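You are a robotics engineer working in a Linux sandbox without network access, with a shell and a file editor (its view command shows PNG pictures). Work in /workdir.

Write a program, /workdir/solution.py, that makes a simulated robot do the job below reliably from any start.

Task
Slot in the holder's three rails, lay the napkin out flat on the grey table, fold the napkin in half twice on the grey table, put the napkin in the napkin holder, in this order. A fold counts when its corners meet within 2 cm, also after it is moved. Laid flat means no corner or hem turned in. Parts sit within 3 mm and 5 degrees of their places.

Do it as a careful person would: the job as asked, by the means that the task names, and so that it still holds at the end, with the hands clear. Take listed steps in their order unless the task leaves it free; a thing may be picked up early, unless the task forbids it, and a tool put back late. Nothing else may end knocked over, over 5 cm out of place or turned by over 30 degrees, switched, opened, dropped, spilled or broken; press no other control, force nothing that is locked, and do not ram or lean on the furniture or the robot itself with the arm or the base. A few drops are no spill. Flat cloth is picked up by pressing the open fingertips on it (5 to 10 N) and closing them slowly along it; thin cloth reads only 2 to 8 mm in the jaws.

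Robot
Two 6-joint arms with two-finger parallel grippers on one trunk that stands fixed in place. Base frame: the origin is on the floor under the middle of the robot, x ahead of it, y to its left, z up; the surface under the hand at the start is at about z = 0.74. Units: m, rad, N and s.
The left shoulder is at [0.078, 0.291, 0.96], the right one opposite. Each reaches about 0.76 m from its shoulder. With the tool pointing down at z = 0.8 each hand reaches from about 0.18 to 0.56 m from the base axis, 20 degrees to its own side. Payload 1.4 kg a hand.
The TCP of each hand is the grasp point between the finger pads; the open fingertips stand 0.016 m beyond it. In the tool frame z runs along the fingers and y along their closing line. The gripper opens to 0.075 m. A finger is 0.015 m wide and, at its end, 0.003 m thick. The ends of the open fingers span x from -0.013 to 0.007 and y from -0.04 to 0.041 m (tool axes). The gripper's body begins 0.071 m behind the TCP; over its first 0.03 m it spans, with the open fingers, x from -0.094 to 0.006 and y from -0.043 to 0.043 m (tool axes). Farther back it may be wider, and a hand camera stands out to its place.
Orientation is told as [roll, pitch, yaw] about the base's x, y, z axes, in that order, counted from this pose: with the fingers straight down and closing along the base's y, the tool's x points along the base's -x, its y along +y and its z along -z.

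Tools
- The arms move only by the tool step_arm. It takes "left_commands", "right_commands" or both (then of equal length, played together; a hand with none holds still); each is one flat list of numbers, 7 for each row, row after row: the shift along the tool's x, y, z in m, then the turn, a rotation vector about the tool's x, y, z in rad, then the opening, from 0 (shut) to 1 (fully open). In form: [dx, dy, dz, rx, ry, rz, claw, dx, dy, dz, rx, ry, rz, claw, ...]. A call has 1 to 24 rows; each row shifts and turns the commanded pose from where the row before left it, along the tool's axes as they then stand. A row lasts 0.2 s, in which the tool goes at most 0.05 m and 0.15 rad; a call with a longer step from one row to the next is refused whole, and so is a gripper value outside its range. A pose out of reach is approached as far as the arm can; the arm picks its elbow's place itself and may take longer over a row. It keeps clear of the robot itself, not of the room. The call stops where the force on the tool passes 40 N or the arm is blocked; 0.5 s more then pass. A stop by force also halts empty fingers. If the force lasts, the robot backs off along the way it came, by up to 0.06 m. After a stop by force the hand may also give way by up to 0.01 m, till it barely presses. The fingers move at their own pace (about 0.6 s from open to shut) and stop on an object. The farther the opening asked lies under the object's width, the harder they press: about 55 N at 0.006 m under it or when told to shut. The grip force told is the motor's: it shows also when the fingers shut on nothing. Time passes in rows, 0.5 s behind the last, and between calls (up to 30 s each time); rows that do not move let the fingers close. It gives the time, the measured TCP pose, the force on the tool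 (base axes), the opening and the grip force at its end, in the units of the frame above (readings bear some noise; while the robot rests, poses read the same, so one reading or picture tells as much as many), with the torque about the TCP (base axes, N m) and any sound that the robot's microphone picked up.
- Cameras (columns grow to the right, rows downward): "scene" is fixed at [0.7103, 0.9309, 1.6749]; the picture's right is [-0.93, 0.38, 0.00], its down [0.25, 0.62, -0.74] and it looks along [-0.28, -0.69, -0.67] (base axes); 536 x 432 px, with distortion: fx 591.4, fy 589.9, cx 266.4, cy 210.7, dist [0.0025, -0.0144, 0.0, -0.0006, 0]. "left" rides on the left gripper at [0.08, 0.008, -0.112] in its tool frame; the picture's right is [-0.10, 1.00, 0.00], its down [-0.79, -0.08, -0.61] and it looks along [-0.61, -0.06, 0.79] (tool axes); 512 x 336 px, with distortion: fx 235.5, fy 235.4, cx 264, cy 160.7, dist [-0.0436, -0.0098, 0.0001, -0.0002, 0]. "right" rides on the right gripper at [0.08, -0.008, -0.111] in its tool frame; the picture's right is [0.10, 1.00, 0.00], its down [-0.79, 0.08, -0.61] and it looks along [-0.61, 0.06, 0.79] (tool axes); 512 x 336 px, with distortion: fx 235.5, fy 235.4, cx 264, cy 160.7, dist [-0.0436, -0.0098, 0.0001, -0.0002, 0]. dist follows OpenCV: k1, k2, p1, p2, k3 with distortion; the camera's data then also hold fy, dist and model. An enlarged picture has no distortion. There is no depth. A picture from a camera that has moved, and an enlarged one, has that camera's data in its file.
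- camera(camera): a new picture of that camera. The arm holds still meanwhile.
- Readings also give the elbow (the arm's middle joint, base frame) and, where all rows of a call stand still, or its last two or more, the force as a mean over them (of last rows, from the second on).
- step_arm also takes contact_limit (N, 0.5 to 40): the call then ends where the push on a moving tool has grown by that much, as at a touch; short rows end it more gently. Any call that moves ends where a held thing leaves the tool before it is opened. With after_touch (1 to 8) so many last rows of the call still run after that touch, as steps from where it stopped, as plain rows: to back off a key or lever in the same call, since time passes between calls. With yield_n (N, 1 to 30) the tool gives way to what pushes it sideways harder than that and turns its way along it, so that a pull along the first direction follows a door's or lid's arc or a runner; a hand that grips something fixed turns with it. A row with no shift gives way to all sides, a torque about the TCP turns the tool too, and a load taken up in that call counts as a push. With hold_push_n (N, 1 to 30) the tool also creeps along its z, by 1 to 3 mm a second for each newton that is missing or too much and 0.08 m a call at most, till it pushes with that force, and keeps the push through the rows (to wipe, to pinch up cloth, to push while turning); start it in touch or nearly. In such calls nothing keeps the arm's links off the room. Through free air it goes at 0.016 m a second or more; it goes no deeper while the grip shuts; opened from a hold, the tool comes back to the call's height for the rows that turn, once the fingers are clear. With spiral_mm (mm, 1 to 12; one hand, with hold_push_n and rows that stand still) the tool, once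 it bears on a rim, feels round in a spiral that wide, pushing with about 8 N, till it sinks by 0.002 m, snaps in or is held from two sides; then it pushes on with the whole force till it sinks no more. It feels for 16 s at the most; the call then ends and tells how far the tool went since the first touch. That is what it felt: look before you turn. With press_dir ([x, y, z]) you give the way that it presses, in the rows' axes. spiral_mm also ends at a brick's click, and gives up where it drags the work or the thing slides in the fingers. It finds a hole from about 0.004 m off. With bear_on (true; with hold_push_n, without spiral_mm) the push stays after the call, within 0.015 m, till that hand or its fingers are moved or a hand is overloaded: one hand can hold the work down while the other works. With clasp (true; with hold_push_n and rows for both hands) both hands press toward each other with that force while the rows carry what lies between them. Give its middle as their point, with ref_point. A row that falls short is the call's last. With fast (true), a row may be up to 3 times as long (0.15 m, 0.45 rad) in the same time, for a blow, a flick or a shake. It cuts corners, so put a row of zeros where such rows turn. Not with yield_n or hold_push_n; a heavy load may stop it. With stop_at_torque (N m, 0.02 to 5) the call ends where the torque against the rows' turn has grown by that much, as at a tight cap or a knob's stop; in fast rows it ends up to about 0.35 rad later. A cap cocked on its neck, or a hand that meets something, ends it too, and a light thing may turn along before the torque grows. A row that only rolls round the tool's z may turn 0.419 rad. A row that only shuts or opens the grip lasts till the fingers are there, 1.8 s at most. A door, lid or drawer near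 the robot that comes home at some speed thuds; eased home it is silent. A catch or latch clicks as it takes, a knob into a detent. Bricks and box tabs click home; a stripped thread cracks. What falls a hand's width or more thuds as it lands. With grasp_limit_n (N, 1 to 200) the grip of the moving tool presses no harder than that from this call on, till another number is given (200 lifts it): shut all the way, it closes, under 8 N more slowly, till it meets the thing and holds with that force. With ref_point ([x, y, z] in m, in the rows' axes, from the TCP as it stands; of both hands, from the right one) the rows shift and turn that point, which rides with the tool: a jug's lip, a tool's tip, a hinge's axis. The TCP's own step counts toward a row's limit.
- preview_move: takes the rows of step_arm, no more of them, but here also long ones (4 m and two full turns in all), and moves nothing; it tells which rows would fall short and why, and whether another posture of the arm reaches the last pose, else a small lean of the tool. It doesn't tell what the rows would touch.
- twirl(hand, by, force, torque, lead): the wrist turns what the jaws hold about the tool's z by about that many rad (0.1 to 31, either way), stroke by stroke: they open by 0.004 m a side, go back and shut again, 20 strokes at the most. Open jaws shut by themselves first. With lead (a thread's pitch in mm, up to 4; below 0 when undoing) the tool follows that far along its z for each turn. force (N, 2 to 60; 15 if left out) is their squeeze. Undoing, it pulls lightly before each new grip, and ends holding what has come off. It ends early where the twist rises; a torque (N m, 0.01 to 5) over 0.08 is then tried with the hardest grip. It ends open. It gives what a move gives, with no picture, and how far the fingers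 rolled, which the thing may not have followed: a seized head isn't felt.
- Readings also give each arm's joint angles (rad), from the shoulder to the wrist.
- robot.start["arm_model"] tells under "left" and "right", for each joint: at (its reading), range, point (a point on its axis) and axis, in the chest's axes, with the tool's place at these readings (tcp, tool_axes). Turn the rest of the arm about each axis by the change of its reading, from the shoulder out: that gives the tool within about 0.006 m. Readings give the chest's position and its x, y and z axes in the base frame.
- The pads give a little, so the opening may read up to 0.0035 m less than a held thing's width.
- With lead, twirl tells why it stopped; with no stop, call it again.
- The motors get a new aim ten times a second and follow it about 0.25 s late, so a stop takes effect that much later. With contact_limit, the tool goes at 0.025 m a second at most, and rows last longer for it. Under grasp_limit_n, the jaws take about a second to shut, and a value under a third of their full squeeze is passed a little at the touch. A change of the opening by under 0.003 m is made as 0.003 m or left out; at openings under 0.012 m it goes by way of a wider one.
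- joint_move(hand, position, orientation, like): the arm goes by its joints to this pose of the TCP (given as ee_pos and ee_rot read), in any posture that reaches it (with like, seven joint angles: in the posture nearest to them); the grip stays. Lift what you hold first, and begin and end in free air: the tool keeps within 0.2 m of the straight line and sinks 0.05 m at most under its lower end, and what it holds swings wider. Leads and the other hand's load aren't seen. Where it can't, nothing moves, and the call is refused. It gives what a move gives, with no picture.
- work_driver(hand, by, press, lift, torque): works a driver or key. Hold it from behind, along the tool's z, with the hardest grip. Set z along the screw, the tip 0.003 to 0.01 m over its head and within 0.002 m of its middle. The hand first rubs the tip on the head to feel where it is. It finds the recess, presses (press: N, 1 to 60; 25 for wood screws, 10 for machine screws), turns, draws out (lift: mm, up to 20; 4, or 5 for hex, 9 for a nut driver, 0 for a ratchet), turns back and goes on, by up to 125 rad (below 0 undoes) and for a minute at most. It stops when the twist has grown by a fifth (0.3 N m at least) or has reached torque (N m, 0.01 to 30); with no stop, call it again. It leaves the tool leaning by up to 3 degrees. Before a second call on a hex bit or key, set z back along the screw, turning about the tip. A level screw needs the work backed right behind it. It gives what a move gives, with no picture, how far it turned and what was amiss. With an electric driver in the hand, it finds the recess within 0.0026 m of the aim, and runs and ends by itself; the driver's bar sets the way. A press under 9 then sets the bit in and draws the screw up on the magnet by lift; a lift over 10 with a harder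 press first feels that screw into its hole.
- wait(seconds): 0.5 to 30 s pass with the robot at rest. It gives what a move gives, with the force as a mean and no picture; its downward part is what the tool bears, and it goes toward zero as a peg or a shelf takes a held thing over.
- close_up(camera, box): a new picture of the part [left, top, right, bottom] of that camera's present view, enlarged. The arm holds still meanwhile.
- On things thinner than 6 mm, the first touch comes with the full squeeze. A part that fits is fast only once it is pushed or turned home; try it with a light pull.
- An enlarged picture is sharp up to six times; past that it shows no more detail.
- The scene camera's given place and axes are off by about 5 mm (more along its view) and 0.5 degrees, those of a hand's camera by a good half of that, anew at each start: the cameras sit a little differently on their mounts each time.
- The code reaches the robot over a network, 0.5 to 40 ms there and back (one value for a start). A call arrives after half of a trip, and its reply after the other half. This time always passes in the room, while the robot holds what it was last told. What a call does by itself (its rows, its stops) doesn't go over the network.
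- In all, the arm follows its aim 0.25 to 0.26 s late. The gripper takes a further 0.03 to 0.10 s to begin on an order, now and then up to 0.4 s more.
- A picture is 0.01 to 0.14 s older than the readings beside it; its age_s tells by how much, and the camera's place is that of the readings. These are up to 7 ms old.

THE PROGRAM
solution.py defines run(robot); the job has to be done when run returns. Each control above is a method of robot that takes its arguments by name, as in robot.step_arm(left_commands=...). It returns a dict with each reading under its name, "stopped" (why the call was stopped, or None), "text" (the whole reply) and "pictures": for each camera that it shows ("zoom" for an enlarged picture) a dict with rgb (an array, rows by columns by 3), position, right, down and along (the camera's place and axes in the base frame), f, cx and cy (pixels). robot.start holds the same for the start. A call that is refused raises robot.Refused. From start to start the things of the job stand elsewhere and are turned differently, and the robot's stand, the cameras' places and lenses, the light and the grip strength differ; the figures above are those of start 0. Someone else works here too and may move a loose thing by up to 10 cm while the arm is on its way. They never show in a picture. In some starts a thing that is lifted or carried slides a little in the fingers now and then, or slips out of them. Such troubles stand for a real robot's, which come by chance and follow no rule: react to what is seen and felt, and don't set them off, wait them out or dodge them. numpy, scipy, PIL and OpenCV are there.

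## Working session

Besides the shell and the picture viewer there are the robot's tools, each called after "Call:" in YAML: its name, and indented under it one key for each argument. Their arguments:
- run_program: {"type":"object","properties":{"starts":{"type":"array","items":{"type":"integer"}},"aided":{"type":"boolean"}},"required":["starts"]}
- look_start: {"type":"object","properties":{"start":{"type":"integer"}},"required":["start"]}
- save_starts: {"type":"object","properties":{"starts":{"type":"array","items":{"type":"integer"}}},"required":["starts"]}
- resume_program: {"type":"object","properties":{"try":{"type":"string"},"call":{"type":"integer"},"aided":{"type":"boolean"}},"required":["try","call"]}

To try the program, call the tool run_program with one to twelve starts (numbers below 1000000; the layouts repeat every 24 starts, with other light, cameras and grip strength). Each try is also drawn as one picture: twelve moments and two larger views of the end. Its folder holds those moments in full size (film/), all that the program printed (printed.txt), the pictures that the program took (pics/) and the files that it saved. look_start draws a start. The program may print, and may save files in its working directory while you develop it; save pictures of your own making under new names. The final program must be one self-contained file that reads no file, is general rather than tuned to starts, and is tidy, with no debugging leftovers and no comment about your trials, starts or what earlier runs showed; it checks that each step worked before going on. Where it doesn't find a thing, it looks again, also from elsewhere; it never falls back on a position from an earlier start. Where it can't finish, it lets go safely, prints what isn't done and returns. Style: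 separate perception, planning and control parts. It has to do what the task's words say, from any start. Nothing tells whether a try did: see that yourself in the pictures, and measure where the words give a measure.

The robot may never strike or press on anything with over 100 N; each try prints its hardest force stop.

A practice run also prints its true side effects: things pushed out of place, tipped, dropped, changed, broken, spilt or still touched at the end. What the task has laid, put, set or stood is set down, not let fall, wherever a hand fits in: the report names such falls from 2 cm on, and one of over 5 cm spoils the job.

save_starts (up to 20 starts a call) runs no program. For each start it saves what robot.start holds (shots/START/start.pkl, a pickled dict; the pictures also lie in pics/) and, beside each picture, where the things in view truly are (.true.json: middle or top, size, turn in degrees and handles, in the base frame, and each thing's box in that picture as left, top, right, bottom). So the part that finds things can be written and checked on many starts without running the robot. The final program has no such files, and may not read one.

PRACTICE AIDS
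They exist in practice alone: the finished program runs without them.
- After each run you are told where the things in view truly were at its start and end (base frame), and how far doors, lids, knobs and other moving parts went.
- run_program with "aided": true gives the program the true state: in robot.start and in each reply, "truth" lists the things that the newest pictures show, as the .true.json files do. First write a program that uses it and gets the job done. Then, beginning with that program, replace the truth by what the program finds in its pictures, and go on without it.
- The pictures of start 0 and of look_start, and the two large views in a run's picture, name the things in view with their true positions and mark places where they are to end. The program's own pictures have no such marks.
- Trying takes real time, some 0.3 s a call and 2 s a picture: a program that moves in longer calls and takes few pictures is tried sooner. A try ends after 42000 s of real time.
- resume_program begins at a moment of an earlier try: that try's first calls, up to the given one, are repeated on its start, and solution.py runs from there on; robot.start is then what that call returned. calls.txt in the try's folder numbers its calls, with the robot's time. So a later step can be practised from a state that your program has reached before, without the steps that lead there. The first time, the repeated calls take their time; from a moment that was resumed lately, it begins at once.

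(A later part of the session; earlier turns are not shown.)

```bash
cd /workdir && cat parts/p72* parts/p70* parts/p90* parts/p05* parts/p00*
```

```text
# =============================================================================
# The job: handling cloth
# =============================================================================

def tilted(pose, angle):
    """The pose with one finger lowered and the other raised."""
    return pose.turned(angle * unit(np.cross(pose.R[:, 1], UP)), pose @ FINGERTIP)


class ClothHands:
    """Pinches, lifts and lays the napkin."""

    PRESS = 8.0
    HOLDS = 0.0006

    def __init__(self, bench):
        self.bench, self.rig, self.drifts = bench, bench.rig, {}

    def holding(self):
        return [arm for arm in self.bench.arms if arm.opening == 0 and arm.width > self.HOLDS]

    def touch_down(self, poses):
        """Lowers the fingertips from just over the table onto it. Gives the poses at the height where they stand."""
        for depth in (0.006, 0.014):
            down = {arm: Way(pose.shifted(-depth * UP)) for arm, pose in poses.items()
                    if depth < 0.01 or arm.miss[2] > -0.003}
            if down and not self.rig.move(down, speed=0.006, free=False):
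                break
        for arm in poses:
            arm.stay()
        return {arm: tip_pose(arm.tip, pose.R) for arm, pose in poses.items()}

    def rock(self, standing, on_table=()):
        """Presses the standing fingertips down, and rocks them till both bear."""
        self.rig.move(*[{arm: Way(tilted(pose, 0.01 * part), push=-self.PRESS * UP) for arm, pose in standing.items()}
                        for part in (1.0, 1.1, -1.0, -1.1, 0.0, 0.1)], speed=0.05, free=False)
        for arm in standing:
            log('  pressed', arm.name, ((arm.tip - standing[arm] @ FINGERTIP) * 1000).round(1), 'tilt %.1f' % np.degrees(arm.pose.R[2, 1]))  #DEV
            if arm in on_table:
                self.bench.calibration.add_touch(arm, TABLE_Z + 0.001)
            arm.stay()
            arm.lead[:3] = 0.0

    def pinch(self, poses, opening, on_table=(), within=np.inf):
        """Presses the open fingertips on the cloth, within so much of their places, and shuts them. Gives the arms that hold none.

        drifts then tells how far each hand was drawn toward the finger that bore harder."""
        rig = self.rig
        if not rig.move({arm: Way(pose.shifted(0.015 * UP), opening) for arm, pose in poses.items()}, speed=0.025, settle=0.002):
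            self.withdraw(poses)
            return list(poses)
        standing = self.touch_down(poses)
        slips = {arm: at_height(standing[arm].p - pose.p, 0.0) for arm, pose in poses.items()}
        log('  slips', {a.name: (s @ poses[a].R[:, 1] * 1000).round(1) for a, s in slips.items()})  #DEV
        if any(abs(slips[arm] @ pose.R[:, 1]) > within for arm, pose in poses.items()):
            rig.move({arm: Way(arm.goal.shifted(0.012 * UP)) for arm in poses}, speed=0.012)
            rig.move({arm: Way(pose.shifted(0.015 * UP - slips[arm])) for arm, pose in poses.items()}, speed=0.025, settle=0.002)
            standing = self.touch_down({arm: pose.shifted(-slips[arm]) for arm, pose in poses.items()})
            log('  slips', {a.name: ((standing[a].p - p.p) @ p.R[:, 1] * 1000).round(1) for a, p in poses.items()})  #DEV
        self.rock(standing, on_table)
        ends, tips = {arm: arm.goal for arm in poses}, {arm: arm.tip for arm in poses}
        for press in self.PRESS * np.array([0.9, 0.4, 0.1, -0.1]):
            done = rig.move({arm: Way(end, 0.0, -press * UP) for arm, end in ends.items()},
                            *[{arm: Way(push=-(press - less) * UP) for arm in poses} for less in (0.4, 0.8)],
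                            speed=0.009, free=False)
            if done and all(arm.squeeze > 30 or arm.width < self.HOLDS for arm in poses):
                break
        self.drifts = {arm: (arm.tip - tip) @ arm.pose.R[:, 1] for arm, tip in tips.items()}
        rig.move({arm: Way(arm.goal.shifted(0.012 * UP)) for arm in poses}, speed=0.012)
        peep(rig, 'shut', poses)  #DEV
        log('  widths', {a.name: a.width for a in poses}, opening, 'drifts', [round(1000 * float(d), 1) for d in self.drifts.values()])  #DEV
        return [arm for arm in poses if arm not in self.holding()]

    def unpinch(self, arms, opening):
        """Undoes a pinch: the fingertips press the cloth flat again as they open."""
        self.rig.move({arm: Way(arm.goal.shifted(-0.012 * UP), push=-4.0 * UP) for arm in arms},
                      {arm: Way(opening=opening, push=-4.2 * UP) for arm in arms}, speed=0.009, free=False)
        self.withdraw(arms)

    def withdraw(self, arms):
        for arm in arms:
            arm.stay()
        self.rig.move({arm: Way(arm.goal.shifted(0.015 * UP)) for arm in arms},
                      {arm: Way(backed_off(arm.goal.shifted(0.04 * UP), 0.04)) for arm in arms}, speed=0.025)

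    def let_go(self, arms, opening=0.04):
        self.rig.move({arm: Way(arm.goal.shifted(0.001 * UP), opening) for arm in arms},
                      *[{arm: Way(arm.goal.shifted(rise * UP)) for arm in arms} for rise in (0.002, 0.004)], speed=0.025)
        self.withdraw(arms)

    def put_down(self):
        """Lowers what the hands still hold to the table, and lets go of it."""
        arms = self.holding()
        if arms:
            drop = min(arm.tip[2] - TABLE_Z - 0.01 - 0.02 * abs(arm.pose.R[2, 1]) for arm in arms)
            low = {arm: arm.goal.shifted(-drop * UP) for arm in arms}
            self.rig.move({arm: Way(pose) for arm, pose in low.items()}, speed=0.015, free=False)
            self.rig.move({arm: Way(opening=0.04) for arm in arms}, {arm: Way(backed_off(arm.goal, 0.07)) for arm in arms}, speed=0.015, free=False)

    def bear_on(self, poses):
        self.rig.move({arm: Way(pose.shifted(0.015 * UP)) for arm, pose in poses.items()}, speed=0.025, settle=0.003)
        self.rock(self.touch_down(poses))

    def press_along(self, *strokes):
        """Presses the open fingertips on the cloth, and takes it along through strokes, each a list of poses for each arm.

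        The hands go from one stroke to the next in turn, so that one of them always holds the cloth down."""
        for number, paths in enumerate(strokes):
            firsts = {arm: poses[0] for arm, poses in paths.items()}
            if number == 0:
                self.bench.travel({arm: hovering(pose) for arm, pose in firsts.items()}, 0.06)
                self.bear_on(firsts)
            else:
                for arm, pose in firsts.items():
                    self.rig.move({arm: Way(arm.goal.shifted(0.025 * UP))}, {arm: Way(pose.shifted(0.03 * UP))}, speed=0.025, free=False)
                    self.bear_on({arm: pose})
            slips = {arm: arm.tip - pose @ FINGERTIP for arm, pose in firsts.items()}
            self.rig.move(*[{arm: Way(pose.shifted(slips[arm]), push=-6.0 * UP) for arm, pose in zip(paths, poses)}
                            for poses in list(zip(*paths.values()))[1:]], speed=0.012, free=False)
            if len(paths) > 1: zoom(self.rig, 'z-comb', [.37, -.13, .74], .25)  #DEV
            if len(strokes) > 1 and number == 0 and 'release' in DEV: self.withdraw(paths); self.rig.robot.wait(seconds=2); zoom(self.rig, 'z-comb-free', [.37, -.13, .74], .25)  #DEV
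        self.withdraw(strokes[-1])

    def slide(self, spots, motion):
        """Slides the cloth by a motion, with one hand on one of these spots. Tells whether a hand could."""
        paths = plan_slide(self.bench.arms, spots, motion, self.bench.holder)
        log('SLIDE', paths and [(a.name, (p[0] @ FINGERTIP).round(3), (p[-1] @ FINGERTIP).round(3), round(motion.yaw, 2)) for a, p in paths.items()])  #DEV
        if paths:
            self.bench.rest([arm for arm in self.bench.arms if arm not in paths])
            self.press_along(paths)
        return bool(paths)

    @staticmethod
    def abreast(yaws, middle, across, span, tilt=0.0):
        """The leg that holds the hands so far apart about a middle; across points to the left hand.

        tilt leans the fingers away from the robot. They lean toward each other as the span and the arms' reach need it."""
        leg = {}
        for arm, yaw in yaws.items():
            tip = middle + arm.side * span / 2 * across
            lean = np.clip(max(4 * (0.28 - span), 9 * (norm((tip - arm.chain.base)[:2]) - 0.485)), 0.0, 0.6)
            leg[arm] = Way(tip_pose(tip, rot(-tilt * across) @ tool_axes(yaw, -arm.side * lean * across)))
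        return leg

    def stretch(self, yaws, middle, across, span, most):
        """Draws the hands apart till the cloth between them is taut. Gives that span."""
        left, right = self.rig.left, self.rig.right
        reached = (left.tip - right.tip) @ across
        while span < most and len(self.holding()) == 2:
            span, before = min(span + 0.015, most), reached
            self.rig.move(self.abreast(yaws, middle, across, span), speed=0.015, free=False)
            reached = (left.tip - right.tip) @ across
            log(f'  stretch {span:.3f} reached {reached:.3f}', left.width, right.width)  #DEV
            if reached < span - 0.014 or reached < min(span - 0.006, before + 0.008):
                return reached - 0.004
        return span


# =============================================================================
# The job: looking round
# =============================================================================

class Bench:
    """The robot at the table: gets about, looks, and keeps track of the holder."""

    TRAVEL_Z = TABLE_Z + 0.11

    def __init__(self, robot):
        self.rig = Rig(robot)
        self.arms = list(self.rig.arms.values())
        self.calibration = None
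        self.slotted = []

    @property
    def holder(self):
        return self.calibration.holder

    @property
    def keep_out(self):
        """The part of the table's plan beyond the holder, where other pink things stand."""
        return TABLE_CHART.points(TABLE_Z)[..., 1] > self.holder.p[1] + BASE_HALF

    def travel(self, goals, opening=None, settle=0.0):
        """Takes the arms to these poses, rising clear of the table first. An arm that gets stuck draws off and tries again."""
        for _ in range(3):
            rise = {arm: Way(arm.goal.shifted((self.TRAVEL_Z - arm.tip[2]) * UP)) for arm in goals
                    if arm.tip[2] < self.TRAVEL_Z - 0.03}
            joints = {arm: arm.chain.solve(rise[arm].pose, arm.goal_q)[0] if arm in rise else arm.goal_q for arm in self.arms}
            idle = [arm for arm in self.arms if arm.tip[2] > self.TRAVEL_Z - 0.03 and arm.opening > 0]
            swings = [{arm: Way(pose, opening if arm in goals else None, swing=True) for arm, pose in stage.items()}
                      for stage in plan_route(joints, goals, idle)]
            done = self.rig.move(*([rise] if rise else []), *swings, speed=0.04, free=False)
            if done or all(arm.pose.gap(pose)[0] < 0.03 and arm.pose.gap(pose)[1] < 0.2 for arm, pose in goals.items()):
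                break
            log('  STUCK')  #DEV
            for arm in goals:
                room = at_height([0.36, 0.25 * arm.side], max(arm.tip[2], self.TRAVEL_Z))
                self.rig.go(arm, arm.goal.shifted(0.06 * unit(room - arm.tip)), free=False)
        for arm in goals:
            self.rig.renew(arm)
        if settle:
            self.rig.settle(list(goals), settle)

    def rest(self, arms, place=rest_pose):
        away = {arm: pose for arm, pose in zip(arms, map(place, arms)) if norm(pose.p - arm.pose.p) > 0.03}
        if away:
            self.travel(away)

    def sight_holder(self, arm, view, anew=False):
        """Measures the holder in a hand's picture; anew, it may have been moved. Gives its pose in that picture, or None."""
        guess, score = spot_holder(view, self.holder)
        if score < 0.1:
            return None
        seen, agree, spread = fit_holder(view, guess, np.r_[[0.02] * 3, [0.08] * 3],
                                         rails=[guess @ place for place in self.slotted], pearls=PEARLS if anew else ())
        log(f'  holder {arm.name} score {score:.2f} agree {agree}', len(DEBUG.get('pearls', ())))  #DEV
        if agree < (50 if anew else 90):
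            return None
        if anew:
            self.calibration.forget_holder(seen)
        self.calibration.add_holder(arm, view, seen, spread)
        return seen

    def look_at_holder(self, arm, yaw=0.0):
        """Finds the holder again. Gives a picture of the whole of it, and its pose in that picture."""
        for turn in yaw + np.array([0.0, 0.0, 0.3, -0.3, 0.6]):
            pose = view_pose(arm, self.holder.p - 0.04 * direction(turn), turn, 0.36, 0.55)
            if pose is not None:
                self.travel({arm: pose}, JAW_TRAVEL)
                view, before = self.rig.look(arm.name), self.holder
                seen = self.sight_holder(arm, view, anew=True)
                if seen is not None and norm(self.holder.p - before.p) < 0.025:
                    return view, seen
        raise Halt("the holder was lost from sight")

    def find_holder(self):
        """Finds the holder, and learns from pictures of it where the hands truly are."""
        DEV['tag'] = 'cal'  #DEV
        self.rest(self.arms)
        holder, score = max((spot_holder(self.rig.look(camera)) for camera in ("scene",) + HANDS), key=lambda s: s[1])
        if score < 0.15:
            raise Halt("the holder was not found")
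        self.calibration = Calibration(self.arms, holder)
        for arm in (self.rig.right, self.rig.left):
            views = []
            for turn, height in ((0.0, 0.36), (1.3, 0.34), (0.7, 0.25), (-0.7, 0.25), (-1.4, 0.34)):
                pose = view_pose(arm, self.holder.p, heading(outward(arm, self.holder.p)) + turn * arm.side, height)
                if pose is not None:
                    self.travel({arm: pose})
                    views.append(self.rig.look(arm.name))
                    self.sight_holder(arm, views[-1])
            self.calibration.add_fingertips(arm, views)
            if arm is self.rig.right:
                self.rest([arm])
        log('CAL', (self.calibration.state * 1000).round(0))  #DEV
        self.place_scene_camera()

    def clear_view(self, points):
        """Takes the arms out of the scene camera's view of these points."""
        self.rest(self.arms, lambda arm: out_of_sight(arm, self.rig.scene.pose.p, points))

    def place_scene_camera(self):
        """Learns from the holder where the scene camera truly is."""
        self.clear_view(self.holder @ box_corners(np.zeros(3), (BASE_HALF, BASE_HALF, 0.0)))
        view = self.rig.look("scene")
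        guess, score = spot_holder(view, self.holder)
        seen, agree, _ = fit_holder(view, guess, np.r_[[0.02] * 3, [0.009] * 3], reaches=(4, 3, 2))
        log(f'SCENE score {score:.2f} agree {agree}', (seen.error_to(self.holder) * 1000).round())  #DEV
        if agree > 80 and norm(seen.p - self.holder.p) < 0.05:
            self.rig.scene_error = self.holder @ seen.inverse()
< truncated lines 273-284 >
...kin_truth(f'check{layers:.0f}'); fold_truth(f'GAPS{layers:.0f}')  #DEV
        if sheet: f = sheet.faults; log('SHEET', (sheet.frame.p[:2] * 1000).round(), round(sheet.frame.yaw, 2), (sheet.half * 2000).round(), 'rim', np.sort(f[np.isfinite(f)] * 1000)[::-1][:5].round(), 'unseen', np.isnan(f).sum(), 'place', (place.p[:2] * 1000).round(), round(place.yaw, 2))  #DEV
        return sheet

    def look_over(self, arm, sheet, yaw, z):
        """The sheet, which stands so high, as this arm's camera sees it from above. None if it is not there."""
        pose = view_pose(arm, sheet.frame.p - (sheet.half[1] - 0.08) * direction(yaw), yaw, 0.3, 0.25)
        if pose is None:
            return sheet
        self.travel({arm: pose}, JAW_TRAVEL)
        DEV['tag'] = 'over'  #DEV
        seen = sheet.measured(self.sight_of(self.rig.look(arm.name), z))
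        if seen: log('  over', arm.name, ((sheet.frame.inverse() @ seen.frame).p * 1000).round(1), round(seen.frame.yaw - sheet.frame.yaw, 3), (seen.half * 2000).round(), (seen.faults[:4] * 1000).round())  #DEV
        return seen if seen is not None and norm(seen.frame.p - sheet.frame.p) < 0.04 else None

    def see_sheet(self, place, half):
        """The napkin about this place on the table as a sheet, or None. A hand looks at a corner that the scene camera can't see."""
        self.clear_view(Sheet(place, half + 0.02).rim)
        DEV['tag'] = 'z-check'  #DEV
        sheet = self.sheet_in(self.rig.zoom(place.p, half[0] + 0.085), place, half)
        if sheet is not None and sheet.has_size(half) and len(sheet.ragged(half)) == 0:
            hidden = sheet.rim[np.isnan(sheet.faults) & Sheet.CORNERS] - sheet.frame.p
            for arm in [arm for arm in self.arms if (arm.side * hidden[:, 1] > 0).any()]:
                seen = self.look_over(arm, sheet, -0.7 * arm.side, TABLE_Z + 0.003)
                sheet.faults = np.where(np.isnan(sheet.faults), (seen or sheet).faults, sheet.faults)
        return sheet

    def check_sheet(self, place, half):
        """The napkin as a sheet of these half sizes, if it lies neatly about this place on the table; else None."""
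        sheet = self.see_sheet(place, half)
        if sheet and 'judge' in DEV: return Sheet(sheet.frame, half)  #DEV
        return Sheet(sheet.frame, half) if sheet is not None and sheet.is_neat(half) else None

    def check_quarter(self, place, yaw):
        """The quarter about this place, if it lies neatly and its corners meet; else None.

        The left hand looks toward yaw at the open corner, from above and from low down, where the layers' edges cast shadows."""
        arm, sheet = self.rig.left, Sheet(place, QUARTERED)
        for target, height, slant in ((0.6, 0.3, 0.3), (0.87, 0.17, 1.2)):
            pose = view_pose(arm, sheet.at(target, -target), yaw, height, slant)
            if pose is None:
                return None
            self.travel({arm: pose}, JAW_TRAVEL)
            DEV['tag'] = tag = 'w-' + ('holder' if place.p[2] > TABLE_Z + .004 else 'table') + ('-top' if slant < 1 else '-low')  #DEV
            view = self.rig.look(arm.name)
            if sheet.faults is None:
                sheet = self.sheet_in(view, place, QUARTERED)
                if sheet is None or not sheet.has_size(QUARTERED) or len(sheet.ragged(QUARTERED)):
                    return None
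                DEV['tag'] = 'c' + tag[1:]; f = flat_pose(at_height(sheet.at(1, 1), place.p[2]), sheet.frame.yaw + np.pi / 4); log('  crease ends', round(1000 * min(1, corner_gap(self.rig.zoom(f @ [-0.014, 0, 0], 0.05, arm.name, view), f))))  #DEV
            corner = flat_pose(at_height(sheet.at(1, -1), place.p[2]), sheet.frame.yaw - np.pi / 4)
            DEV['tag'] = 's' + tag[1:]  #DEV
            gap = corner_gap(self.rig.zoom(corner @ [-0.014, 0.0, 0.0], 0.05, arm.name, view), corner)
            c = corners_true(); log('GAP', tag[2:], round(1000 * min(gap, 1)), 'true', c is not None and round(1000 * np.linalg.norm(c[:, None] - c, axis=-1).max()))  #DEV
            if gap > CORNERS_MEET:
                return None
        return Sheet(sheet.frame, QUARTERED)

    def find_napkin(self, near):
        """Surveys the table round this place, then the holder, and then the table's far end."""
        for place in (near, self.holder.p - [0.05, 0.08, 0.0], near - [0.0, 0.25, 0.0]):
            napkin = self.survey(place)
            if napkin is not None and napkin.found:
                return napkin
        raise Halt("the napkin was not found")

    def survey(self, near):
        """Looks at the napkin from both sides, and again where part of it was not seen."""
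        rig, sights, napkin = self.rig, [], None
        goals = {arm: view_pose(arm, near + [0.0, 0.1 * arm.side, 0.0], -arm.side * np.pi / 2, 0.36, 0.5)
                 for arm in self.arms}
        for _ in range(5):
            goals = {arm: pose for arm, pose in goals.items() if pose is not None}
            if not goals:
                break
            self.travel(goals, JAW_TRAVEL)
            sights += [Sight(rig.look(arm.name)) for arm in goals]
            napkin = Napkin(sights, self.keep_out)
            if not napkin.found or len(napkin.unseen) < 40:
                break
            gap = napkin.unseen[np.linalg.norm(napkin.unseen - napkin.unseen.mean(axis=0), axis=1).argmin()]
            arm = rig.left if gap[1] > 0.05 else rig.right
            self.rest([rig.other(arm)])
            goals = {arm: view_pose(arm, gap, heading(outward(arm, gap)), 0.35)}
        return napkin


# =============================================================================
# The job: from start to end
# =============================================================================

def stow_napkin(bench):
    """Lays the napkin flat, folds it twice and puts it in the holder. Starts over where a step goes wrong."""
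    spreader, folder, misses = Spreader(bench), Folder(bench), 0
    for attempt in range(8):
        sheet = folder.halve(spreader.lay_flat(folded=attempt > 0, anew=misses == 2))
        misses = 0 if sheet else misses % 2 + 1
        log('FOLD1', bool(sheet)); sheet and checkpoint(bench, f'half_{DEV["calls"]}')  #DEV
        sheet = sheet and folder.quarter(sheet)
        if not misses: log('FOLD2', bool(sheet)); checkpoint(bench, f'quarter_{DEV["calls"]}', frame=sheet and (sheet.frame.p, sheet.frame.R))  #DEV
        if sheet and folder.put_in_holder(sheet):
            return
        if sheet: log('PUT False')  #DEV
        folder.hands.put_down()
    raise Halt("the napkin does not lie folded in the holder")


def stand_clear(bench):
    """Lowers what a hand still holds to the table, lets go of it, and takes both hands out of the way."""
    ClothHands(bench).put_down()
    bench.rest(bench.arms)


def run(robot):
    robot = Counted(robot); DEV['limit'] = 3300; DEV['truth'] = robot.start.get('truth')  #DEV
    bench = Bench(robot)
    try:
        bench.find_holder()
        fitter = RailFitter(bench)
        fitter.fit_all()
        checkpoint(bench, 'rails')  #DEV
        stow_napkin(bench)
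        if fitter.inspect(needed=1):
            raise Halt("a rail no longer shows in its slot")
        log('DONE')  #DEV
    except KeyboardInterrupt: return log('watchdog')  #DEV
    except (Halt, robot.Refused) as trouble:
        log('HALT', trouble)  #DEV
        print(f"Not done: {trouble}.")
    else:
        print("Done: the rails are slotted in and the folded napkin lies in the holder.")
    stand_clear(bench)
import sys, os, time, pickle  #DEV
np.set_printoptions(precision=4, suppress=True, linewidth=190)  #DEV
DEV = dict(pics=[], t0=time.time(), file=None, truth=None, tag='')  #DEV
def log(*a):  #DEV
    if DEV['file'] is None: DEV['file'] = open('log.txt', 'a', buffering=1) if '/runs/' in os.getcwd() else sys.stdout  #DEV
    print(*a, file=DEV['file'])  #DEV
def record(rig, camera, picture, reply, view):  #DEV
    watch()  #DEV
    DEV['truth'] = reply.get('truth', DEV['truth']); n = len(DEV['pics']); DEV['pics'].append(n)  #DEV
    os.makedirs('rec', exist_ok=True)  #DEV
    pic = dict(picture); pic['rgb'] = cv2.imencode('.png', picture['rgb'][..., ::-1])[1]  #DEV
    pickle.dump(dict(pic=pic, cam=camera, tag=DEV['tag'], grey=rig.grey[camera], truth=reply.get('truth'), fingers=np.packbits(view.hidden), cal=(view.pose.p, view.pose.R), tools={h: (a.pose.p, a.pose.R) for h, a in rig.arms.items()}, qs={h: a.q for h, a in rig.arms.items()}, lead={h: a.lead for h, a in rig.arms.items()}, lag={h: a.aim_q - a.q for h, a in rig.arms.items()}, r={k: v for k, v in rig.reply.items() if k not in ('pictures', 'text', 'truth')}), open(f'rec/{n:03d}.pkl', 'wb'))  #DEV
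    log(f'  pic {n} {camera} {DEV["tag"]}')  #DEV
def trace(rig, chunks):  #DEV
    watch()  #DEV
    for l in rig.reply['text'].splitlines():  #DEV
        if not l.startswith(('left_', 'right_', 'time_s', 'chest', 'left joints allow', 'right joints allow', 'truth', 'stops so far')): log('    TEXT', l[:300])  #DEV
    for a, c in chunks.items(): log(f"    t={rig.reply['time_s']:.1f} real={time.time()-DEV['t0']:.0f} {a.name[0]} n={len(c)} tip={(a.tip*1000).round(1)} miss={(a.miss*1000).round(1)} rot={np.degrees(rotvec(a.goal.R@a.pose.R.T)).round(1)} lag={((a.aim_q-a.q)*1000).round(0)} F={rig.reply[a.name+'_wrist_force']} w={a.width} gf={a.squeeze} {rig.reply['stopped'] or ''}")  #DEV
def truth(name): return [t for t in DEV['truth'] if t['name'] == name]  #DEV
def start_number(): return int(os.getcwd().split('start')[-1].split('_')[0])  #DEV
DEV['limit'] = 1500  #DEV
def watch():  #DEV
    if '/runs/' in os.getcwd() and time.time() - DEV['t0'] > DEV['limit']: raise KeyboardInterrupt('watchdog')  #DEV
class Counted:  #DEV
    def __init__(s, robot, n=0): s.r = robot; s.start = robot.start; s.Refused = robot.Refused; DEV['calls'] = n  #DEV
    def __getattr__(s, k):  #DEV
        def f(**kw): r = getattr(s.r, k)(**kw); DEV['calls'] += 1; return r  #DEV
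        return f  #DEV
def checkpoint(b, name, **extra):  #DEV
    c = b.calibration; d = dict(start=b.rig.robot.start, calls=DEV['calls'], state=c.state, spread=c.spread, reply={k: v for k, v in b.rig.reply.items() if k != 'pictures'}, slotted=[(p.p, p.R) for p in b.slotted], extra=extra, arms={h: {k: getattr(a, k) for k in ('aim_q', 'goal_q', 'lead', 'push', 'opening', 'motors')} for h, a in b.rig.arms.items()})  #DEV
    pickle.dump(d, open(f'ck_{name}.pkl', 'wb')); log('CHECKPOINT', name, 'call', DEV['calls'])  #DEV
def restore(cls, robot, file):  #DEV
    DEV['t0'] = time.time(); d = pickle.load(open(file, 'rb')); r = Counted(robot, d['calls']); r.start = d['start']; b = cls(r)  #DEV
    b.calibration = c = Calibration(b.arms, Pose()); c.state, c.spread = d['state'], d['spread']; b.rig.read(d['reply']); b.slotted = [Pose(*p) for p in d['slotted']]  #DEV
    for h, a in b.rig.arms.items():  #DEV
        a.__dict__.update(d['arms'][h]); a.calibrate(c.state[c.part[a]][:6], c.state[c.part[a]][6:])  #DEV
    return b, d['extra']  #DEV
def napkin_truth(tag=''):  #DEV
    for t in (truth('napkin') if DEV['truth'] else [])[:1]:  #DEV
        oc = np.array(t['own_corners']); log('NAPKIN', tag, 'open', t['lies_open'], 'top', t['top_z'], (oc * 1000).round().astype(int).tolist(), 'sides', (np.linalg.norm(oc - np.roll(oc, 1, 0), axis=1) * 1000).round())  #DEV
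def rail_truth(rail, holder):  #DEV
    if not DEV['truth']: return  #DEV
    H = [t for t in truth('napkin holder') if 'centre' in t]; R = truth('rhinestone rail')  #DEV
    if not H or not R: return log('    truth: none')  #DEV
    H = flat_pose(at_height(H[0]['centre'], TABLE_Z), np.radians(H[0]['yaw'] + 90)); mine = holder.inverse() @ rail  #DEV
    t = min(R, key=lambda t: norm(H.inverse() @ t['centre'] - mine.p))  #DEV
    log('    truth: rail', ((H.inverse() @ t['centre']) * 1000).round(), 'yaw', t['yaw'], 'tilt', t['tilt'], t['foot_top_z'], 'believed', (mine.p * 1000).round(1), round(np.degrees(mine.yaw), 1), 'holder', H.p[:2], round(np.degrees(H.yaw)))  #DEV
def rails_truth():  #DEV
    H = [t for t in truth('napkin holder') if 'centre' in t] if DEV['truth'] else []  #DEV
    if not H: return None  #DEV
    H = flat_pose(at_height(H[0]['centre'], TABLE_Z), np.radians(H[0]['yaw'] + 90))  #DEV
    return [((H.inverse() @ t['centre']) * 1000).round().astype(int).tolist() + [t['tilt']] for t in truth('rhinestone rail')]  #DEV
def zoom(rig, tag, point, reach=.2): DEV['tag'] = tag; rig.zoom(np.array(point), reach); napkin_truth(tag)  #DEV
def corners_true(): t = truth('napkin') if DEV['truth'] else []; return np.array(t[0]['own_corners']) if t else None  #DEV
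def fold_truth(tag):  #DEV
    c = corners_true()  #DEV
    if c is not None: log(tag, 'xy gaps', np.sort(np.linalg.norm(c[:, None, :2] - c[None, :, :2], axis=-1)[np.triu_indices(4, 1)] * 1000).round())  #DEV
def peep(rig, tag, arms):  #DEV
    if DEV.get('peep') or not arms: DEV['tag'] = tag; [rig.look(c) for c in [a.name for a in arms] or ['scene']]  #DEV
def corner_ids(grips):  #DEV
    c = corners_true(); d = [np.linalg.norm((c - g.corner.point)[:, :2], axis=1) for g in grips] if c is not None else []  #DEV
    return ''.join(str(e.argmin()) if e.min() < .03 else 'abcd'[e.argmin()] if e.min() < .07 else '-' for e in d)  #DEV
def hold_hem(grips): return all(grip.at_corner and abs(wrap(tool_yaw(grip.pose) - heading(grip.hem), np.pi)) < 0.4 for grip in grips)  #DEV
def hem_shot(rig, frames, tag):  #DEV
    f = frames[rig.left]; zoom(rig, 'z-' + tag, f @ [.1, -.08, .03], .16); DEV['tag'] = tag  #DEV
    if corners_true() is not None: log('HEM', tag, rig.left.width, rig.right.width, (f.inverse() @ np.array([*corners_true(), rig.left.tip, rig.right.tip]) * 1000).round().astype(int).tolist())  #DEV
"""Builds the napkin holder, spreads the napkin, folds it twice and puts it in the holder."""

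import copy
import itertools

import cv2
import numpy as np
from scipy import ndimage, signal
from scipy.spatial.transform import Rotation

HANDS = ("left", "right")
TABLE_Z, TABLE_BEFORE = 0.74, 0.29
NEAREST_X = 0.21
STAND_FRONT, STAND_Z, STAND_HALF = 0.16, 0.82, 0.03

# The holder, measured from the middle of its underside.
BASE_HALF, BASE_TOP = 0.127, 0.008
MIRROR_HALF = 0.104
POST_AT, POST_HALF, POST_TOP = 0.115, 0.010, 0.038
CHEEK_TOP = 0.0275
PEARL_Z, PEARL_RADIUS = 0.0445, 0.007
PEARLS = np.array([[x, y, PEARL_Z] for x in (-POST_AT, POST_AT) for y in (-POST_AT, POST_AT)])

RAIL_LENGTH, RAIL_WIDTH, RAIL_HEIGHT = 0.208, 0.012, 0.024
RAIL_HALF = np.array([RAIL_LENGTH, RAIL_WIDTH, RAIL_HEIGHT]) / 2
LYING_HALF = RAIL_HALF[[0, 2, 1]]
DEBUG = {}  #DEV

JAW_TRAVEL = 0.075
FINGERTIP = np.array([-0.003, 0.0, 0.016])
FINGER_SHAPE = ((0.005, 0, 0.016), (0.005, 0.003, 0.016), (-0.010, 0, 0.016), (0.015, 0.016, -0.05),
                (0.017, 0.019, -0.069), (-0.05, 0, -0.069), (0.0, 0.019, -0.075))

NAPKIN_SIDE, CORNERS_MEET = 0.33, 0.018
SPREAD, HALVED, QUARTERED = (NAPKIN_SIDE / np.array(parts) for parts in ((2, 2), (2, 4), (4, 4)))
```

```bash
cd /workdir && cat parts/p30* parts/p32* parts/p34*
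```

```text
# =============================================================================
# Perception: the napkin
# =============================================================================

TABLE_CHART = Chart((0.1, -0.75), (0.9, 0.5), 0.002)


class Corner:
    """A tip of the napkin's outline. flaw is small where it looks like one of its own corners, lying flat."""

    def __init__(self, point, inward, hems, flaw):
        self.point, self.inward, self.hems, self.flaw = point, inward, hems, flaw


class Sight:
    """What one picture shows of purple cloth, drawn on the table's plan."""

    def __init__(self, view, z=TABLE_Z + 0.001):
        self.view, self.z = view, z
        points = TABLE_CHART.points(z)
        pixels = view.project(points)
        self.known = view.faces(points, 0.6) & view.shows(pixels, 2) & (view.sample(view.hidden, pixels) == 0)
        self.distance = np.where(self.known, np.linalg.norm(points - view.pose.p, axis=-1), np.inf)
        self.purple = view.sample(view.purple, pixels) * self.known
        self.light = view.sample(view.light, pixels)
        strong = self.purple[self.purple > 0.18]
        self.level = 0.5 * np.median(strong) if strong.size else 0.18
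        self.cloth = ndimage.binary_fill_holes(ndimage.binary_opening(self.purple > self.level, np.ones((2, 2))))

    @property
    def rim(self):
        return self.cloth & ndimage.binary_dilation(self.known & ~self.cloth)

    def outline(self, region):
        """Points 1.5 mm apart round the cloth that lies in the region, and which of them are truly seen."""
        labels = ndimage.label(self.cloth)[0]
        counts = np.bincount(labels[region & self.cloth], minlength=1)
        if counts.max() < 100:
            return np.zeros((0, 3)), np.zeros(0, bool)
        piece = labels == counts.argmax()
        near = ndimage.binary_dilation(piece, iterations=2)
        shade = np.where(ndimage.binary_erosion(piece), 2 * self.level, self.purple * near).astype(np.float32)
        fine = cv2.resize(shade, None, fx=3, fy=3, interpolation=cv2.INTER_LINEAR) > self.level
        ring = max(cv2.findContours(fine.astype(np.uint8), cv2.RETR_EXTERNAL, cv2.CHAIN_APPROX_NONE)[0], key=len)
        ring = ndimage.gaussian_filter1d((ring[:, 0, ::-1] - 1) / 3, 2, axis=0, mode="wrap")
        if cv2.contourArea(ring.astype(np.float32), True) < 0:
            ring = ring[::-1]
        run = np.r_[0, np.cumsum(np.linalg.norm(np.diff(ring, axis=0), axis=1))] * TABLE_CHART.cell
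        ring = np.stack([np.interp(np.arange(0, run[-1], 0.0015), run, ring[:, i]) for i in (0, 1)], axis=1)
        seen = ndimage.binary_erosion(self.known, iterations=2)[tuple(np.round(ring).astype(int).T)]
        return TABLE_CHART.point(ring, self.z), seen

    def corners(self, region):
        points, seen = self.outline(region)
        if len(points) < 60:
            return []
        back, on = np.roll(points, 13, axis=0) - points, np.roll(points, -13, axis=0) - points
        angles = np.arctan2(np.cross(on, back)[:, 2], (on * back).sum(axis=1)) % (2 * np.pi)
        tips = (angles == ndimage.minimum_filter1d(angles, 17, mode="wrap")) & (angles < np.radians(152))
        return [self.corner_at(points, i) for i in np.flatnonzero(tips)
                if seen.take(np.arange(i - 12, i + 13), mode="wrap").all()]

    def corner_at(self, points, index):
        """Fits the two hems that meet at this point of the outline."""
        hems, wobble = [], 0.0
        for sign in (1, -1):
            hem = points.take(index + sign * np.arange(3, 19), axis=0, mode="wrap")
            _, spread, axes = np.linalg.svd(hem - hem.mean(axis=0))
            hems.append((hem.mean(axis=0), axes[0] * np.sign(axes[0] @ (hem[-1] - hem[0]))))
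            wobble += spread[1] / 4
        (first, one), (second, two) = hems
        angle, inward = np.arccos(np.clip(one @ two, -1, 1)), unit(one + two)
        meet = first + one * np.linalg.lstsq(np.c_[one, -two], second - first, rcond=None)[0][0]
        blunt = norm(meet - points[index])
        point = meet if blunt < 0.005 else points[index]
        wedge = np.array([point + a * one + b * two for a in np.linspace(0.005, 0.03, 7) for b in np.linspace(0.005, 0.03, 7)])
        shading = ndimage.map_coordinates(self.light, TABLE_CHART.index(wedge).T, order=1).std()
        flaws = np.array([(angle - np.pi / 2) / 0.2, wobble / 0.001, blunt / 0.003, shading / 0.06])
        corner = Corner(point, inward, (one, two), norm(flaws))
        corner.flaws = flaws  #DEV
        return corner


class Napkin:
    """The napkin as several pictures show it together. found is False if none does."""

    def __init__(self, sights, keep_out=None):
        self.sights = sights
        nearest = np.argmin([sight.distance for sight in sights], axis=0)
        known = np.any([sight.known for sight in sights], axis=0)
        cloth = np.take_along_axis(np.array([sight.cloth for sight in sights]), nearest[None], axis=0)[0]
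        labels = ndimage.label(cloth if keep_out is None else cloth & ~keep_out)[0]
        counts = np.bincount(labels[labels > 0], minlength=1)
        self.found = counts.max() * TABLE_CHART.cell ** 2 > 0.004
        if not self.found:
            return
        self.mask = ndimage.binary_fill_holes(labels == counts.argmax())
        self.points = TABLE_CHART.point(np.argwhere(self.mask), TABLE_Z)
        self.centre, self.area = self.points.mean(axis=0), len(self.points) * TABLE_CHART.cell ** 2
        self.unseen = TABLE_CHART.point(np.argwhere(ndimage.binary_dilation(self.mask, iterations=6) & ~known & ~self.mask),
                                        TABLE_Z)
        self.corners = []
        for corner in sorted((c for sight in sights for c in sight.corners(self.mask)), key=lambda c: c.flaw):
            if all(norm(corner.point - other.point) > 0.025 for other in self.corners):
                self.corners.append(corner)

    def spots(self, toward):
        """Places where both open fingers stand well on the cloth, those ahead of its middle in this direction first."""
        depth = ndimage.distance_transform_edt(self.mask)[self.mask] * TABLE_CHART.cell
        inside = self.points[depth >= min(0.04, depth.max())]
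        front = ((inside - self.centre) @ toward).max()
        return [inside[np.linalg.norm(inside - self.centre - part * front * toward, axis=1).argmin()] for part in (1.0, 0.7, 0.4, 0.0)]


class Sheet:
    """The napkin lying as a rectangle: frame is its middle, half its half sizes.

    Once it is measured, faults tells how far the cloth's outline strays from each point of the rim; nan where that didn't show."""

    RIM = np.array([point for s in np.linspace(-1, 1, 12, endpoint=False) for point in ((s, -1), (1, s), (-s, 1), (-1, -s))])
    CORNERS = np.abs(RIM).min(axis=1) == 1

    def __init__(self, frame, half):
        self.frame, self.half, self.faults = frame, np.array(half, float), None

    @classmethod
    def around(cls, napkin, half, yaw):
        """The rectangle of these half sizes, the longer one first, that covers the napkin best, turned as near to yaw as can be."""
        box = cv2.boxPoints(cv2.minAreaRect(napkin.points[:, :2].astype(np.float32)))
        longer = max(box[1] - box[0], box[2] - box[1], key=norm)
        period = np.pi / 2 if half[0] == half[1] else np.pi
        return cls(flat_pose(at_height(box.mean(axis=0), TABLE_Z), yaw + wrap(heading(longer) - yaw, period)), half)

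    def at(self, u, v):
        """The point at these parts of the half sizes."""
        return self.frame @ [u * self.half[0], v * self.half[1], 0.0]

    @property
    def rim(self):
        return np.array([self.at(u, v) for u, v in self.RIM])

    def outline_in(self, sight):
        local = self.frame.inverse() @ TABLE_CHART.points(TABLE_Z)
        points, seen = sight.outline((np.abs(local[..., :2]) < self.half + 0.02).all(axis=-1))
        return points[seen]

    def fitted(self, points, give=0.004):
        """The rectangle that fits outline points best. Its half sizes may give by about so much."""
        sheet = self
        for scale in (0.02, 0.01, 0.005, 0.003, 0.003):
            local = (sheet.frame.inverse() @ points)[:, :2]
            axis = (np.abs(local) - sheet.half).argmax(axis=1)
            normal = np.eye(2)[axis] * np.sign(local)
            errors = (local * normal).sum(axis=1) - sheet.half[axis]
            slopes = np.c_[normal, local[:, 0] * normal[:, 1] - local[:, 1] * normal[:, 0], np.abs(normal)]
            weights = 1 / (1 + (errors / scale) ** 2) / 0.01 ** 2
            firm = 1 / np.square([0.03, 0.03, 0.3, give, give])
            step = np.linalg.solve(slopes.T @ (weights[:, None] * slopes) + np.diag(firm),
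                                   slopes.T @ (weights * errors) + firm * np.r_[0, 0, 0, self.half - sheet.half])
            sheet = Sheet(sheet.frame @ flat_pose([step[0], step[1], 0.0], step[2]), sheet.half + step[3:])
        return sheet

    def measured(self, sight):
        """This sheet as a picture shows it, or None."""
        points = self.outline_in(sight)
        if len(points) < 150:
            return None
        sheet = self.fitted(points)
        shown = ndimage.map_coordinates(ndimage.binary_erosion(sight.known, iterations=6), TABLE_CHART.index(sheet.rim).T, order=0)
        gaps = np.linalg.norm(sheet.rim[:, None, :2] - points[None, :, :2], axis=-1).min(axis=1)
        sheet.faults = np.where(shown, gaps, np.nan)
        return sheet

    def has_size(self, half):
        return np.abs(self.half - half - 0.002).max() < (0.006 if (half == SPREAD).all() else 0.012)

    def ragged(self, half):
        """The points of the rim where a sheet of these half sizes lacks a corner or a piece of hem, or has cloth sticking out."""
        return self.rim[self.faults > (0.01 + 0.0025 * self.CORNERS if (half == SPREAD).all() else 0.018)]

    def is_neat(self, half):
        return self.has_size(half) and len(self.ragged(half)) == 0 and np.isnan(self.faults).mean() < 0.4


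def measure_sheet(sight, half, yaw, keep_out):
    """The cloth in a picture as a rectangle of about these half sizes. None if there is none."""
    napkin = Napkin([sight], keep_out)
    return Sheet.around(napkin, half, yaw).measured(sight) if napkin.found else None


def outer_corner(view, frame, side, height, reach):
    """Where in this frame the cloth's corner lies that points to -x and to this side along y. None if none shows within reach."""
    rows, columns = np.nonzero(ndimage.binary_opening(view.purple > 0.14, np.ones((3, 3))))
    pixels = np.c_[columns, rows]
    points = view.on_level(pixels, TABLE_Z + height)
    local = frame.inverse() @ points
    near = np.flatnonzero((np.abs(local[:, :2]) < reach + 0.04).all(axis=1) & ((points - view.pose.p) @ view.pose.R[:, 2] > 0))
    tip = near[np.argsort(local[near, 0] - 0.8 * side * local[near, 1])[:5]]
    if len(near) < 300 or not view.shows(pixels[tip], 3).all() or np.abs(local[tip, :2]).max() > reach:
        return None
    return at_height(local[tip].mean(axis=0), 0.0)


def layer_corners(view, frame):
    """Where in this frame, whose x points out of a folded napkin's corner, the corners of its layers show. None if they don't.

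    The top layer's comes first: it ends where a wedge no longer fits between the edges' shadows. The others are tips of the outline."""
    chart = Chart((-0.075, -0.055), (0.035, 0.055), 0.00025)
    pixels = view.project(frame @ chart.points(0.001))
    shown = view.shows(pixels, 4)
    parts = ndimage.label(ndimage.binary_opening(view.sample(view.purple, pixels) > 0.14, np.ones((5, 5))))[0]
    cloth = ndimage.binary_fill_holes(parts == 1 + np.bincount(parts.ravel(), minlength=2)[1:].argmax())
    inner = ndimage.binary_erosion(cloth & shown, iterations=6)
    if inner.sum() < 5000:
        return None
    shade = np.log(view.rgb.sum(axis=2, dtype=np.float32) + 10)
    steep = view.sample(ndimage.gaussian_gradient_magnitude(shade - cv2.GaussianBlur(shade, (0, 0), 4.0), 1.5), pixels)
    edges = np.clip(steep / np.median(steep[inner]) - 3.0, 0, 1)
    wedge = cv2.fillConvexPoly(np.zeros((141, 61), np.float32), np.array([[30, 140], [0, 70], [0, 0], [60, 0], [60, 70]]), 1.0)
    clear = np.argwhere(inner & (cv2.filter2D(np.maximum(edges, ~cloth) * shown, -1, wedge, anchor=(30, 140)) < 25))
    reach = (cloth * np.arange(len(cloth))[:, None]).max(axis=0)
    tips = [(reach[column], column) for column in signal.find_peaks(reach, prominence=4)[0] if shown[reach[column], column]]
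    DEBUG['stack'] = (edges * cloth, cloth, clear, tips)  #DEV
    if len(clear) == 0 or not tips:
        return None
    top = view.on_level(pixels[tuple(clear[-1])], frame.p[2] + 0.006)
    return np.vstack([frame.inverse() @ top, chart.point(tips, 0.001)])


def corner_gap(view, frame):
    """How far apart the layers' corners lie at this frame; inf if they don't show.

    Seen aslant, the hems' mirror images make tips of their own, so those well behind the top corner are left out."""
    corners, eye = layer_corners(view, frame), frame.inverse() @ view.pose.p
    if corners is None:
        return np.inf
    if norm(eye[:2]) > 0.5 * eye[2]:
        corners = corners[corners[:, 0] > corners[0, 0] - 0.008]
    return np.linalg.norm(corners[:, None] - corners, axis=-1).max()
```

```bash
cd /workdir && cat st.py && python st.py '114_*'
```

```text
import sys,glob,re
for d in sorted(glob.glob('runs/'+sys.argv[1])):
    out=[]; real=''
    for l in open(d+'/log.txt'):
        if l.startswith('    t='): real=l.split()[1][5:]
        elif l.startswith('NAPKIN check'): out.append(' >'+re.search(r'open (\S+)',l)[1][1:]+' |')
        elif l.startswith('NAPKIN z-let'): out.append(' let'+re.search(r'open (\S+)',l)[1][1:])
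        elif l.startswith('GRIPS'): out.append(' '+l.split()[-1].replace('away','A').replace('toward','T'))
        elif l.startswith(('TOW','SHORT','TAKE','FIX','SLIDE','COMB','FLAT')): out.append(' '+l.split()[0])
        elif l.startswith('GAP '): out.append(' '+l.split()[1][0]+l.split()[2]+'/'+l.split()[-1])
        elif l.startswith('FOLD {'): out.append(' pinch'+'L'*('left' in l)+'R'*('right' in l))
        elif l.startswith(('FOLD1','FOLD2','PUT','DONE','HALT','FOLD no','ERROR','watchdog')): out.append(' '+re.sub(r'\.? +',' ',l.strip())[:50])
        elif 'TEXT' in l and 'left the tool' not in l:
            w=' !'+('body' if 'body' in l else 'other' if 'other arm' in l else 'blocked' if 'blocked' in l else 'force' if 'force' in l else 'sound' if 'sound' in l or 'thud' in l else 'joint')
            if out[-1:]!=[w]: out.append(w)
    print(d.split('start')[-1]+':',''.join(out),f'[{real}]')
167:  >.31 | T:3c !other TAKE !other >.31 | SLIDE >.36 | Tf:b2 >.34 | Tfn:dc >.44 | Tf:0b >.43 | Tfn:a2 >.63 | Tf*:01 >.81 | COMB >.97 | FLAT pinchLR FOLD1 True >.27 | t18/18 FOLD2 False >.27 | Tfn*:3- >.25 | SLIDE >.28 | Tf*:-2 >.31 | SLIDE >.35 | Tfn*:02 >.21 | SLIDE >.22 | SLIDE >.23 | Tf:d1 >.21 | SLIDE >.23 | SLIDE >.23 | Tfn*:31 >.19 | SLIDE >.21 | SLIDE >.23 | Tf:02 >.26 | SLIDE >.3 | SLIDE >.3 | Tn:ac >.27 | Tf*:31 >.21 | Tn:a TOW >.22 | SLIDE >.27 | Tn:2- >.42 | SLIDE >.44 | Tn:c- >.41 | Tf:3- >.3 | Tfn:2- >.26 | SLIDE >.27 | SLIDE >.27 | Tf:-- >.24 | SLIDE >.29 | Tn:2- watchdog [3292]
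168:  >.37 | Tf:a2 >.3 | Tn*:1c TAKE >.3 | Tf*:1c TAKE >.3 | Tn*:1c TAKE >.3 | SLIDE >.31 | Tf:-3 >.27 | SLIDE >.28 | Tn:-- >.29 | T:1 TOW >.34 | Tf:31 >.27 | Tfn:d2 >.26 | SLIDE >.27 | Tf:d2 >.24 | Tn:-- >.33 | Tf:02 >.27 | SLIDE >.27 | SLIDE >.27 | Tfn*:-b >.29 | T:a TOW >.34 | SLIDE >.34 | SLIDE >.34 | Tf:3- >.37 | Tfn:30 >.37 | SLIDE >.37 | Tf*:1a >.51 | Tf*:2- >.4 | Tfn:2a >.3 | SLIDE >.3 | SLIDE >.31 | T:1 TOW >.35 | SLIDE >.38 | Tn:b- >.45 | Tf*:20 >.44 | Tn:ca >.54 | Tf*:10 >.65 | COMB >.97 | >.96 | COMB >.97 | FLAT pinchLR FOLD1 True >.27 | t26/27 FOLD2 False >.27 | Tn*:0- watchdog [3297]
169:  >.33 | Tf*:a2 >.47 | Tf*:12 >.76 | COMB >.97 | FLAT pinchLR FOLD1 True >.26 | t24/24 FOLD2 False >.26 | Tn*:2- >.47 | Tfn:3- >.59 | Tfn*:02 >.51 | T:a- >.44 | Tn:ac >.37 | Tf:b- >.28 | SLIDE >.3 | Tfn*:0- >.23 | SLIDE >.23 | SLIDE >.23 | T:b TOW >.18 | Tn:3 TOW >.31 | Tfn:b- >.4 | Tfn*:c0 >.52 | Tfn:23 >.73 | COMB >.97 | >.96 | >.92 | COMB >.96 | FLAT pinchLR FOLD1 True >.26 | t19/41 FOLD2 False >.26 | Tn*:2- >.49 | Tfn:3- >.46 | Tf*:0- >.49 | SLIDE >.51 | Tfn*:-- !other TAKE !other >.51 | Tf:3- >.52 | COMB >.68 | T*:-b !other >.52 | Tf*:30 >.7 | COMB >.96 | Tf*:21 >.79 | COMB watchdog [3298]
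170:  >.32 | T*:32 >.83 | COMB >.98 | FLAT pinchLR FOLD1 True >.27 | t10/14 t11/14 FOLD2 True SLIDE >.27 | SLIDE >.27 | SLIDE >.26 | SLIDE >.25 | >.26 | h6/6 h11/6 DONE [905]
171:  >.36 | T:32 >.77 | COMB >.99 | FLAT pinchLR FOLD1 True >.26 | t6/13 t6/13 FOLD2 True SLIDE >.26 | PUT False >.26 | Tn*:2- >.48 | Tfn*:1- TAKE >.48 | Tf*:1- >.38 | Tfn*:0- >.4 | Tf*:2- >.41 | SLIDE >.41 | Tfn*:-- !other >.39 | SLIDE >.4 | SLIDE >.4 | T:- TOW >.32 | Tn:- TOW >.28 | Tn:-- TAKE >.28 | Tf:-- >.31 | Tfn:3- !other >.21 | SLIDE >.24 | Tf:0- >.29 | SLIDE >.31 | SLIDE >.34 | Tfn:02 >.36 | Tf:01 >.22 | SLIDE >.22 | SLIDE >.22 | Tn:d1 >.38 | Tf*:01 >.57 | COMB >.75 | T*:0b TOW >.26 | SLIDE >.3 | SLIDE >.32 | Tf:a1 >.23 | SLIDE >.24 | SLIDE >.24 | Tn:ac !other TAKE >.24 | SLIDE >.24 | SLIDE >.24 | Tf:32 >.27 | Tfn:0c !other TAKE >.27 | SLIDE >.27 | SLIDE >.26 | T:0 TOW watchdog [3298]
172:  >.3 | Tf*:32 >.82 | COMB >.99 | FLAT pinchLR FOLD1 True >.26 | t21/22 FOLD2 False >.26 | Tn*:0- >.48 | SLIDE >.47 | Tfn*:2- >.57 | COMB >.8 | Tf*:12 >.76 | COMB >.96 | FLAT pinchLR FOLD1 False >.96 | FLAT pinchLR FOLD1 False T*:12 >.84 | COMB >.99 | FLAT pinchLR FOLD1 True >.26 | t8/14 t7/14 FOLD2 True SLIDE >.26 | SLIDE >.26 | >.27 | h5/9 h5/9 DONE [1717]
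173:  >.3 | SLIDE >.54 | T*:d2 >.65 | COMB >.92 | >.93 | >.92 | COMB >.99 | FLAT pinchLR FOLD1 True >.26 | t16/16 t15/16 FOLD2 True SLIDE >.26 | SLIDE >.26 | >.25 | h7/8 h6/8 DONE [1110]
174:  >.32 | T*:32 >.75 | COMB >.99 | Tf*:01 >.8 | COMB >.0 | FLAT pinchLR FOLD1 True >.29 | t5/56 t7/56 FOLD2 True SLIDE >.28 | SLIDE >.28 | SLIDE >.28 | >.28 | h48/50 PUT False >.28 | TAKEOUT >.21 | Tfn:-c >.49 | Tn*:c0 >.36 | SLIDE >.39 | SLIDE >.39 | Tf:3a >.3 | SLIDE >.31 | Tfn:2- !other >.26 | SLIDE >.27 | SLIDE >.28 | T:c TOW >.32 | Tfn:0- >.38 | SLIDE >.38 | Tf:-1 >.29 | Tn:2 TOW >.35 | Tn:a- >.55 | Tfn:d2 >.69 | COMB >.96 | >.95 | COMB >.97 | FLAT pinchLR FOLD1 True FOLD2 False >.51 | Tn*:-- >.43 | Tf*:20 >.29 | SLIDE >.29 | SLIDE >.29 | Tfn*:c0 >.28 | SLIDE >.29 | T:2- >.3 | Tn:20 watchdog [3299]
175:  >.34 | T*:3c >.85 | COMB >.99 | FLAT pinchLR FOLD1 True >.26 | t10/12 t11/12 FOLD2 True SLIDE >.26 | SLIDE >.26 | SLIDE >.26 | SLIDE >.26 | >.25 | h6/7 h10/7 DONE [943]
176:  >.33 | T:3- >.69 | COMB >.84 | >.87 | COMB >.98 | FLAT pinchLR FOLD1 True >.27 | t19/21 FOLD2 False >.27 | Tn:-- >.34 | Tfn*:a- >.33 | Tf:2- >.42 | Tfn:30 >.41 | Tf:d1 >.19 | Tfn*:20 !body >.39 | SLIDE >.44 | Tf*:32 >.48 | COMB >.75 | SLIDE >.71 | SLIDE >.75 | Tf*:-1 >.58 | COMB >.77 | SLIDE >.79 | Tf*:32 >.5 | Tfn:a1 >.59 | COMB >.77 | T*:a1 >.7 | COMB >.79 | T*:a1 >.67 | COMB >.8 | T*:a1 >.69 | COMB >.8 | T*:a1 >.73 | COMB >.81 | T*:a1 >.68 | COMB >.8 | T*:a1 >.7 | COMB >.8 | T*:a1 >.72 | COMB >.8 | T*:a1 watchdog [3292]
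177:  >.35 | T:3- >.65 | COMB >.81 | T*:32 >.86 | COMB >.99 | FLAT pinchLR FOLD1 True >.27 | t17/18 t16/18 FOLD2 True SLIDE >.27 | SLIDE >.27 | SLIDE >.26 | >.26 | h7/11 h12/11 DONE [1013]
178:  >.33 | Tf*:-c >.25 | SLIDE >.25 | Tn:0- >.34 | Tf*:31 >.22 | Tfn*:a1 !body >.24 | SLIDE >.23 | Tf*:3b >.25 | Tfn*:ac >.19 | T:a TOW >.17 | SLIDE >.17 | SLIDE >.18 | T:b- >.26 | Tf:-0 >.26 | Tn:20 !body >.29 | T:-a !body TAKE >.29 | SLIDE >.3 | Tn:2d >.33 | Tf*:13 >.38 | Tf:20 >.39 | SLIDE >.39 | Tfn:23 !body >.49 | Tf:b0 >.66 | COMB >.97 | >.87 | COMB >.92 | >.92 | COMB >.98 | >.89 | COMB >.96 | FLAT pinchLR FOLD1 True >.26 | FOLD2 False >.26 | Tn:2- >.48 | Tfn:b- >.38 | Tf*:2- watchdog [3298]
```

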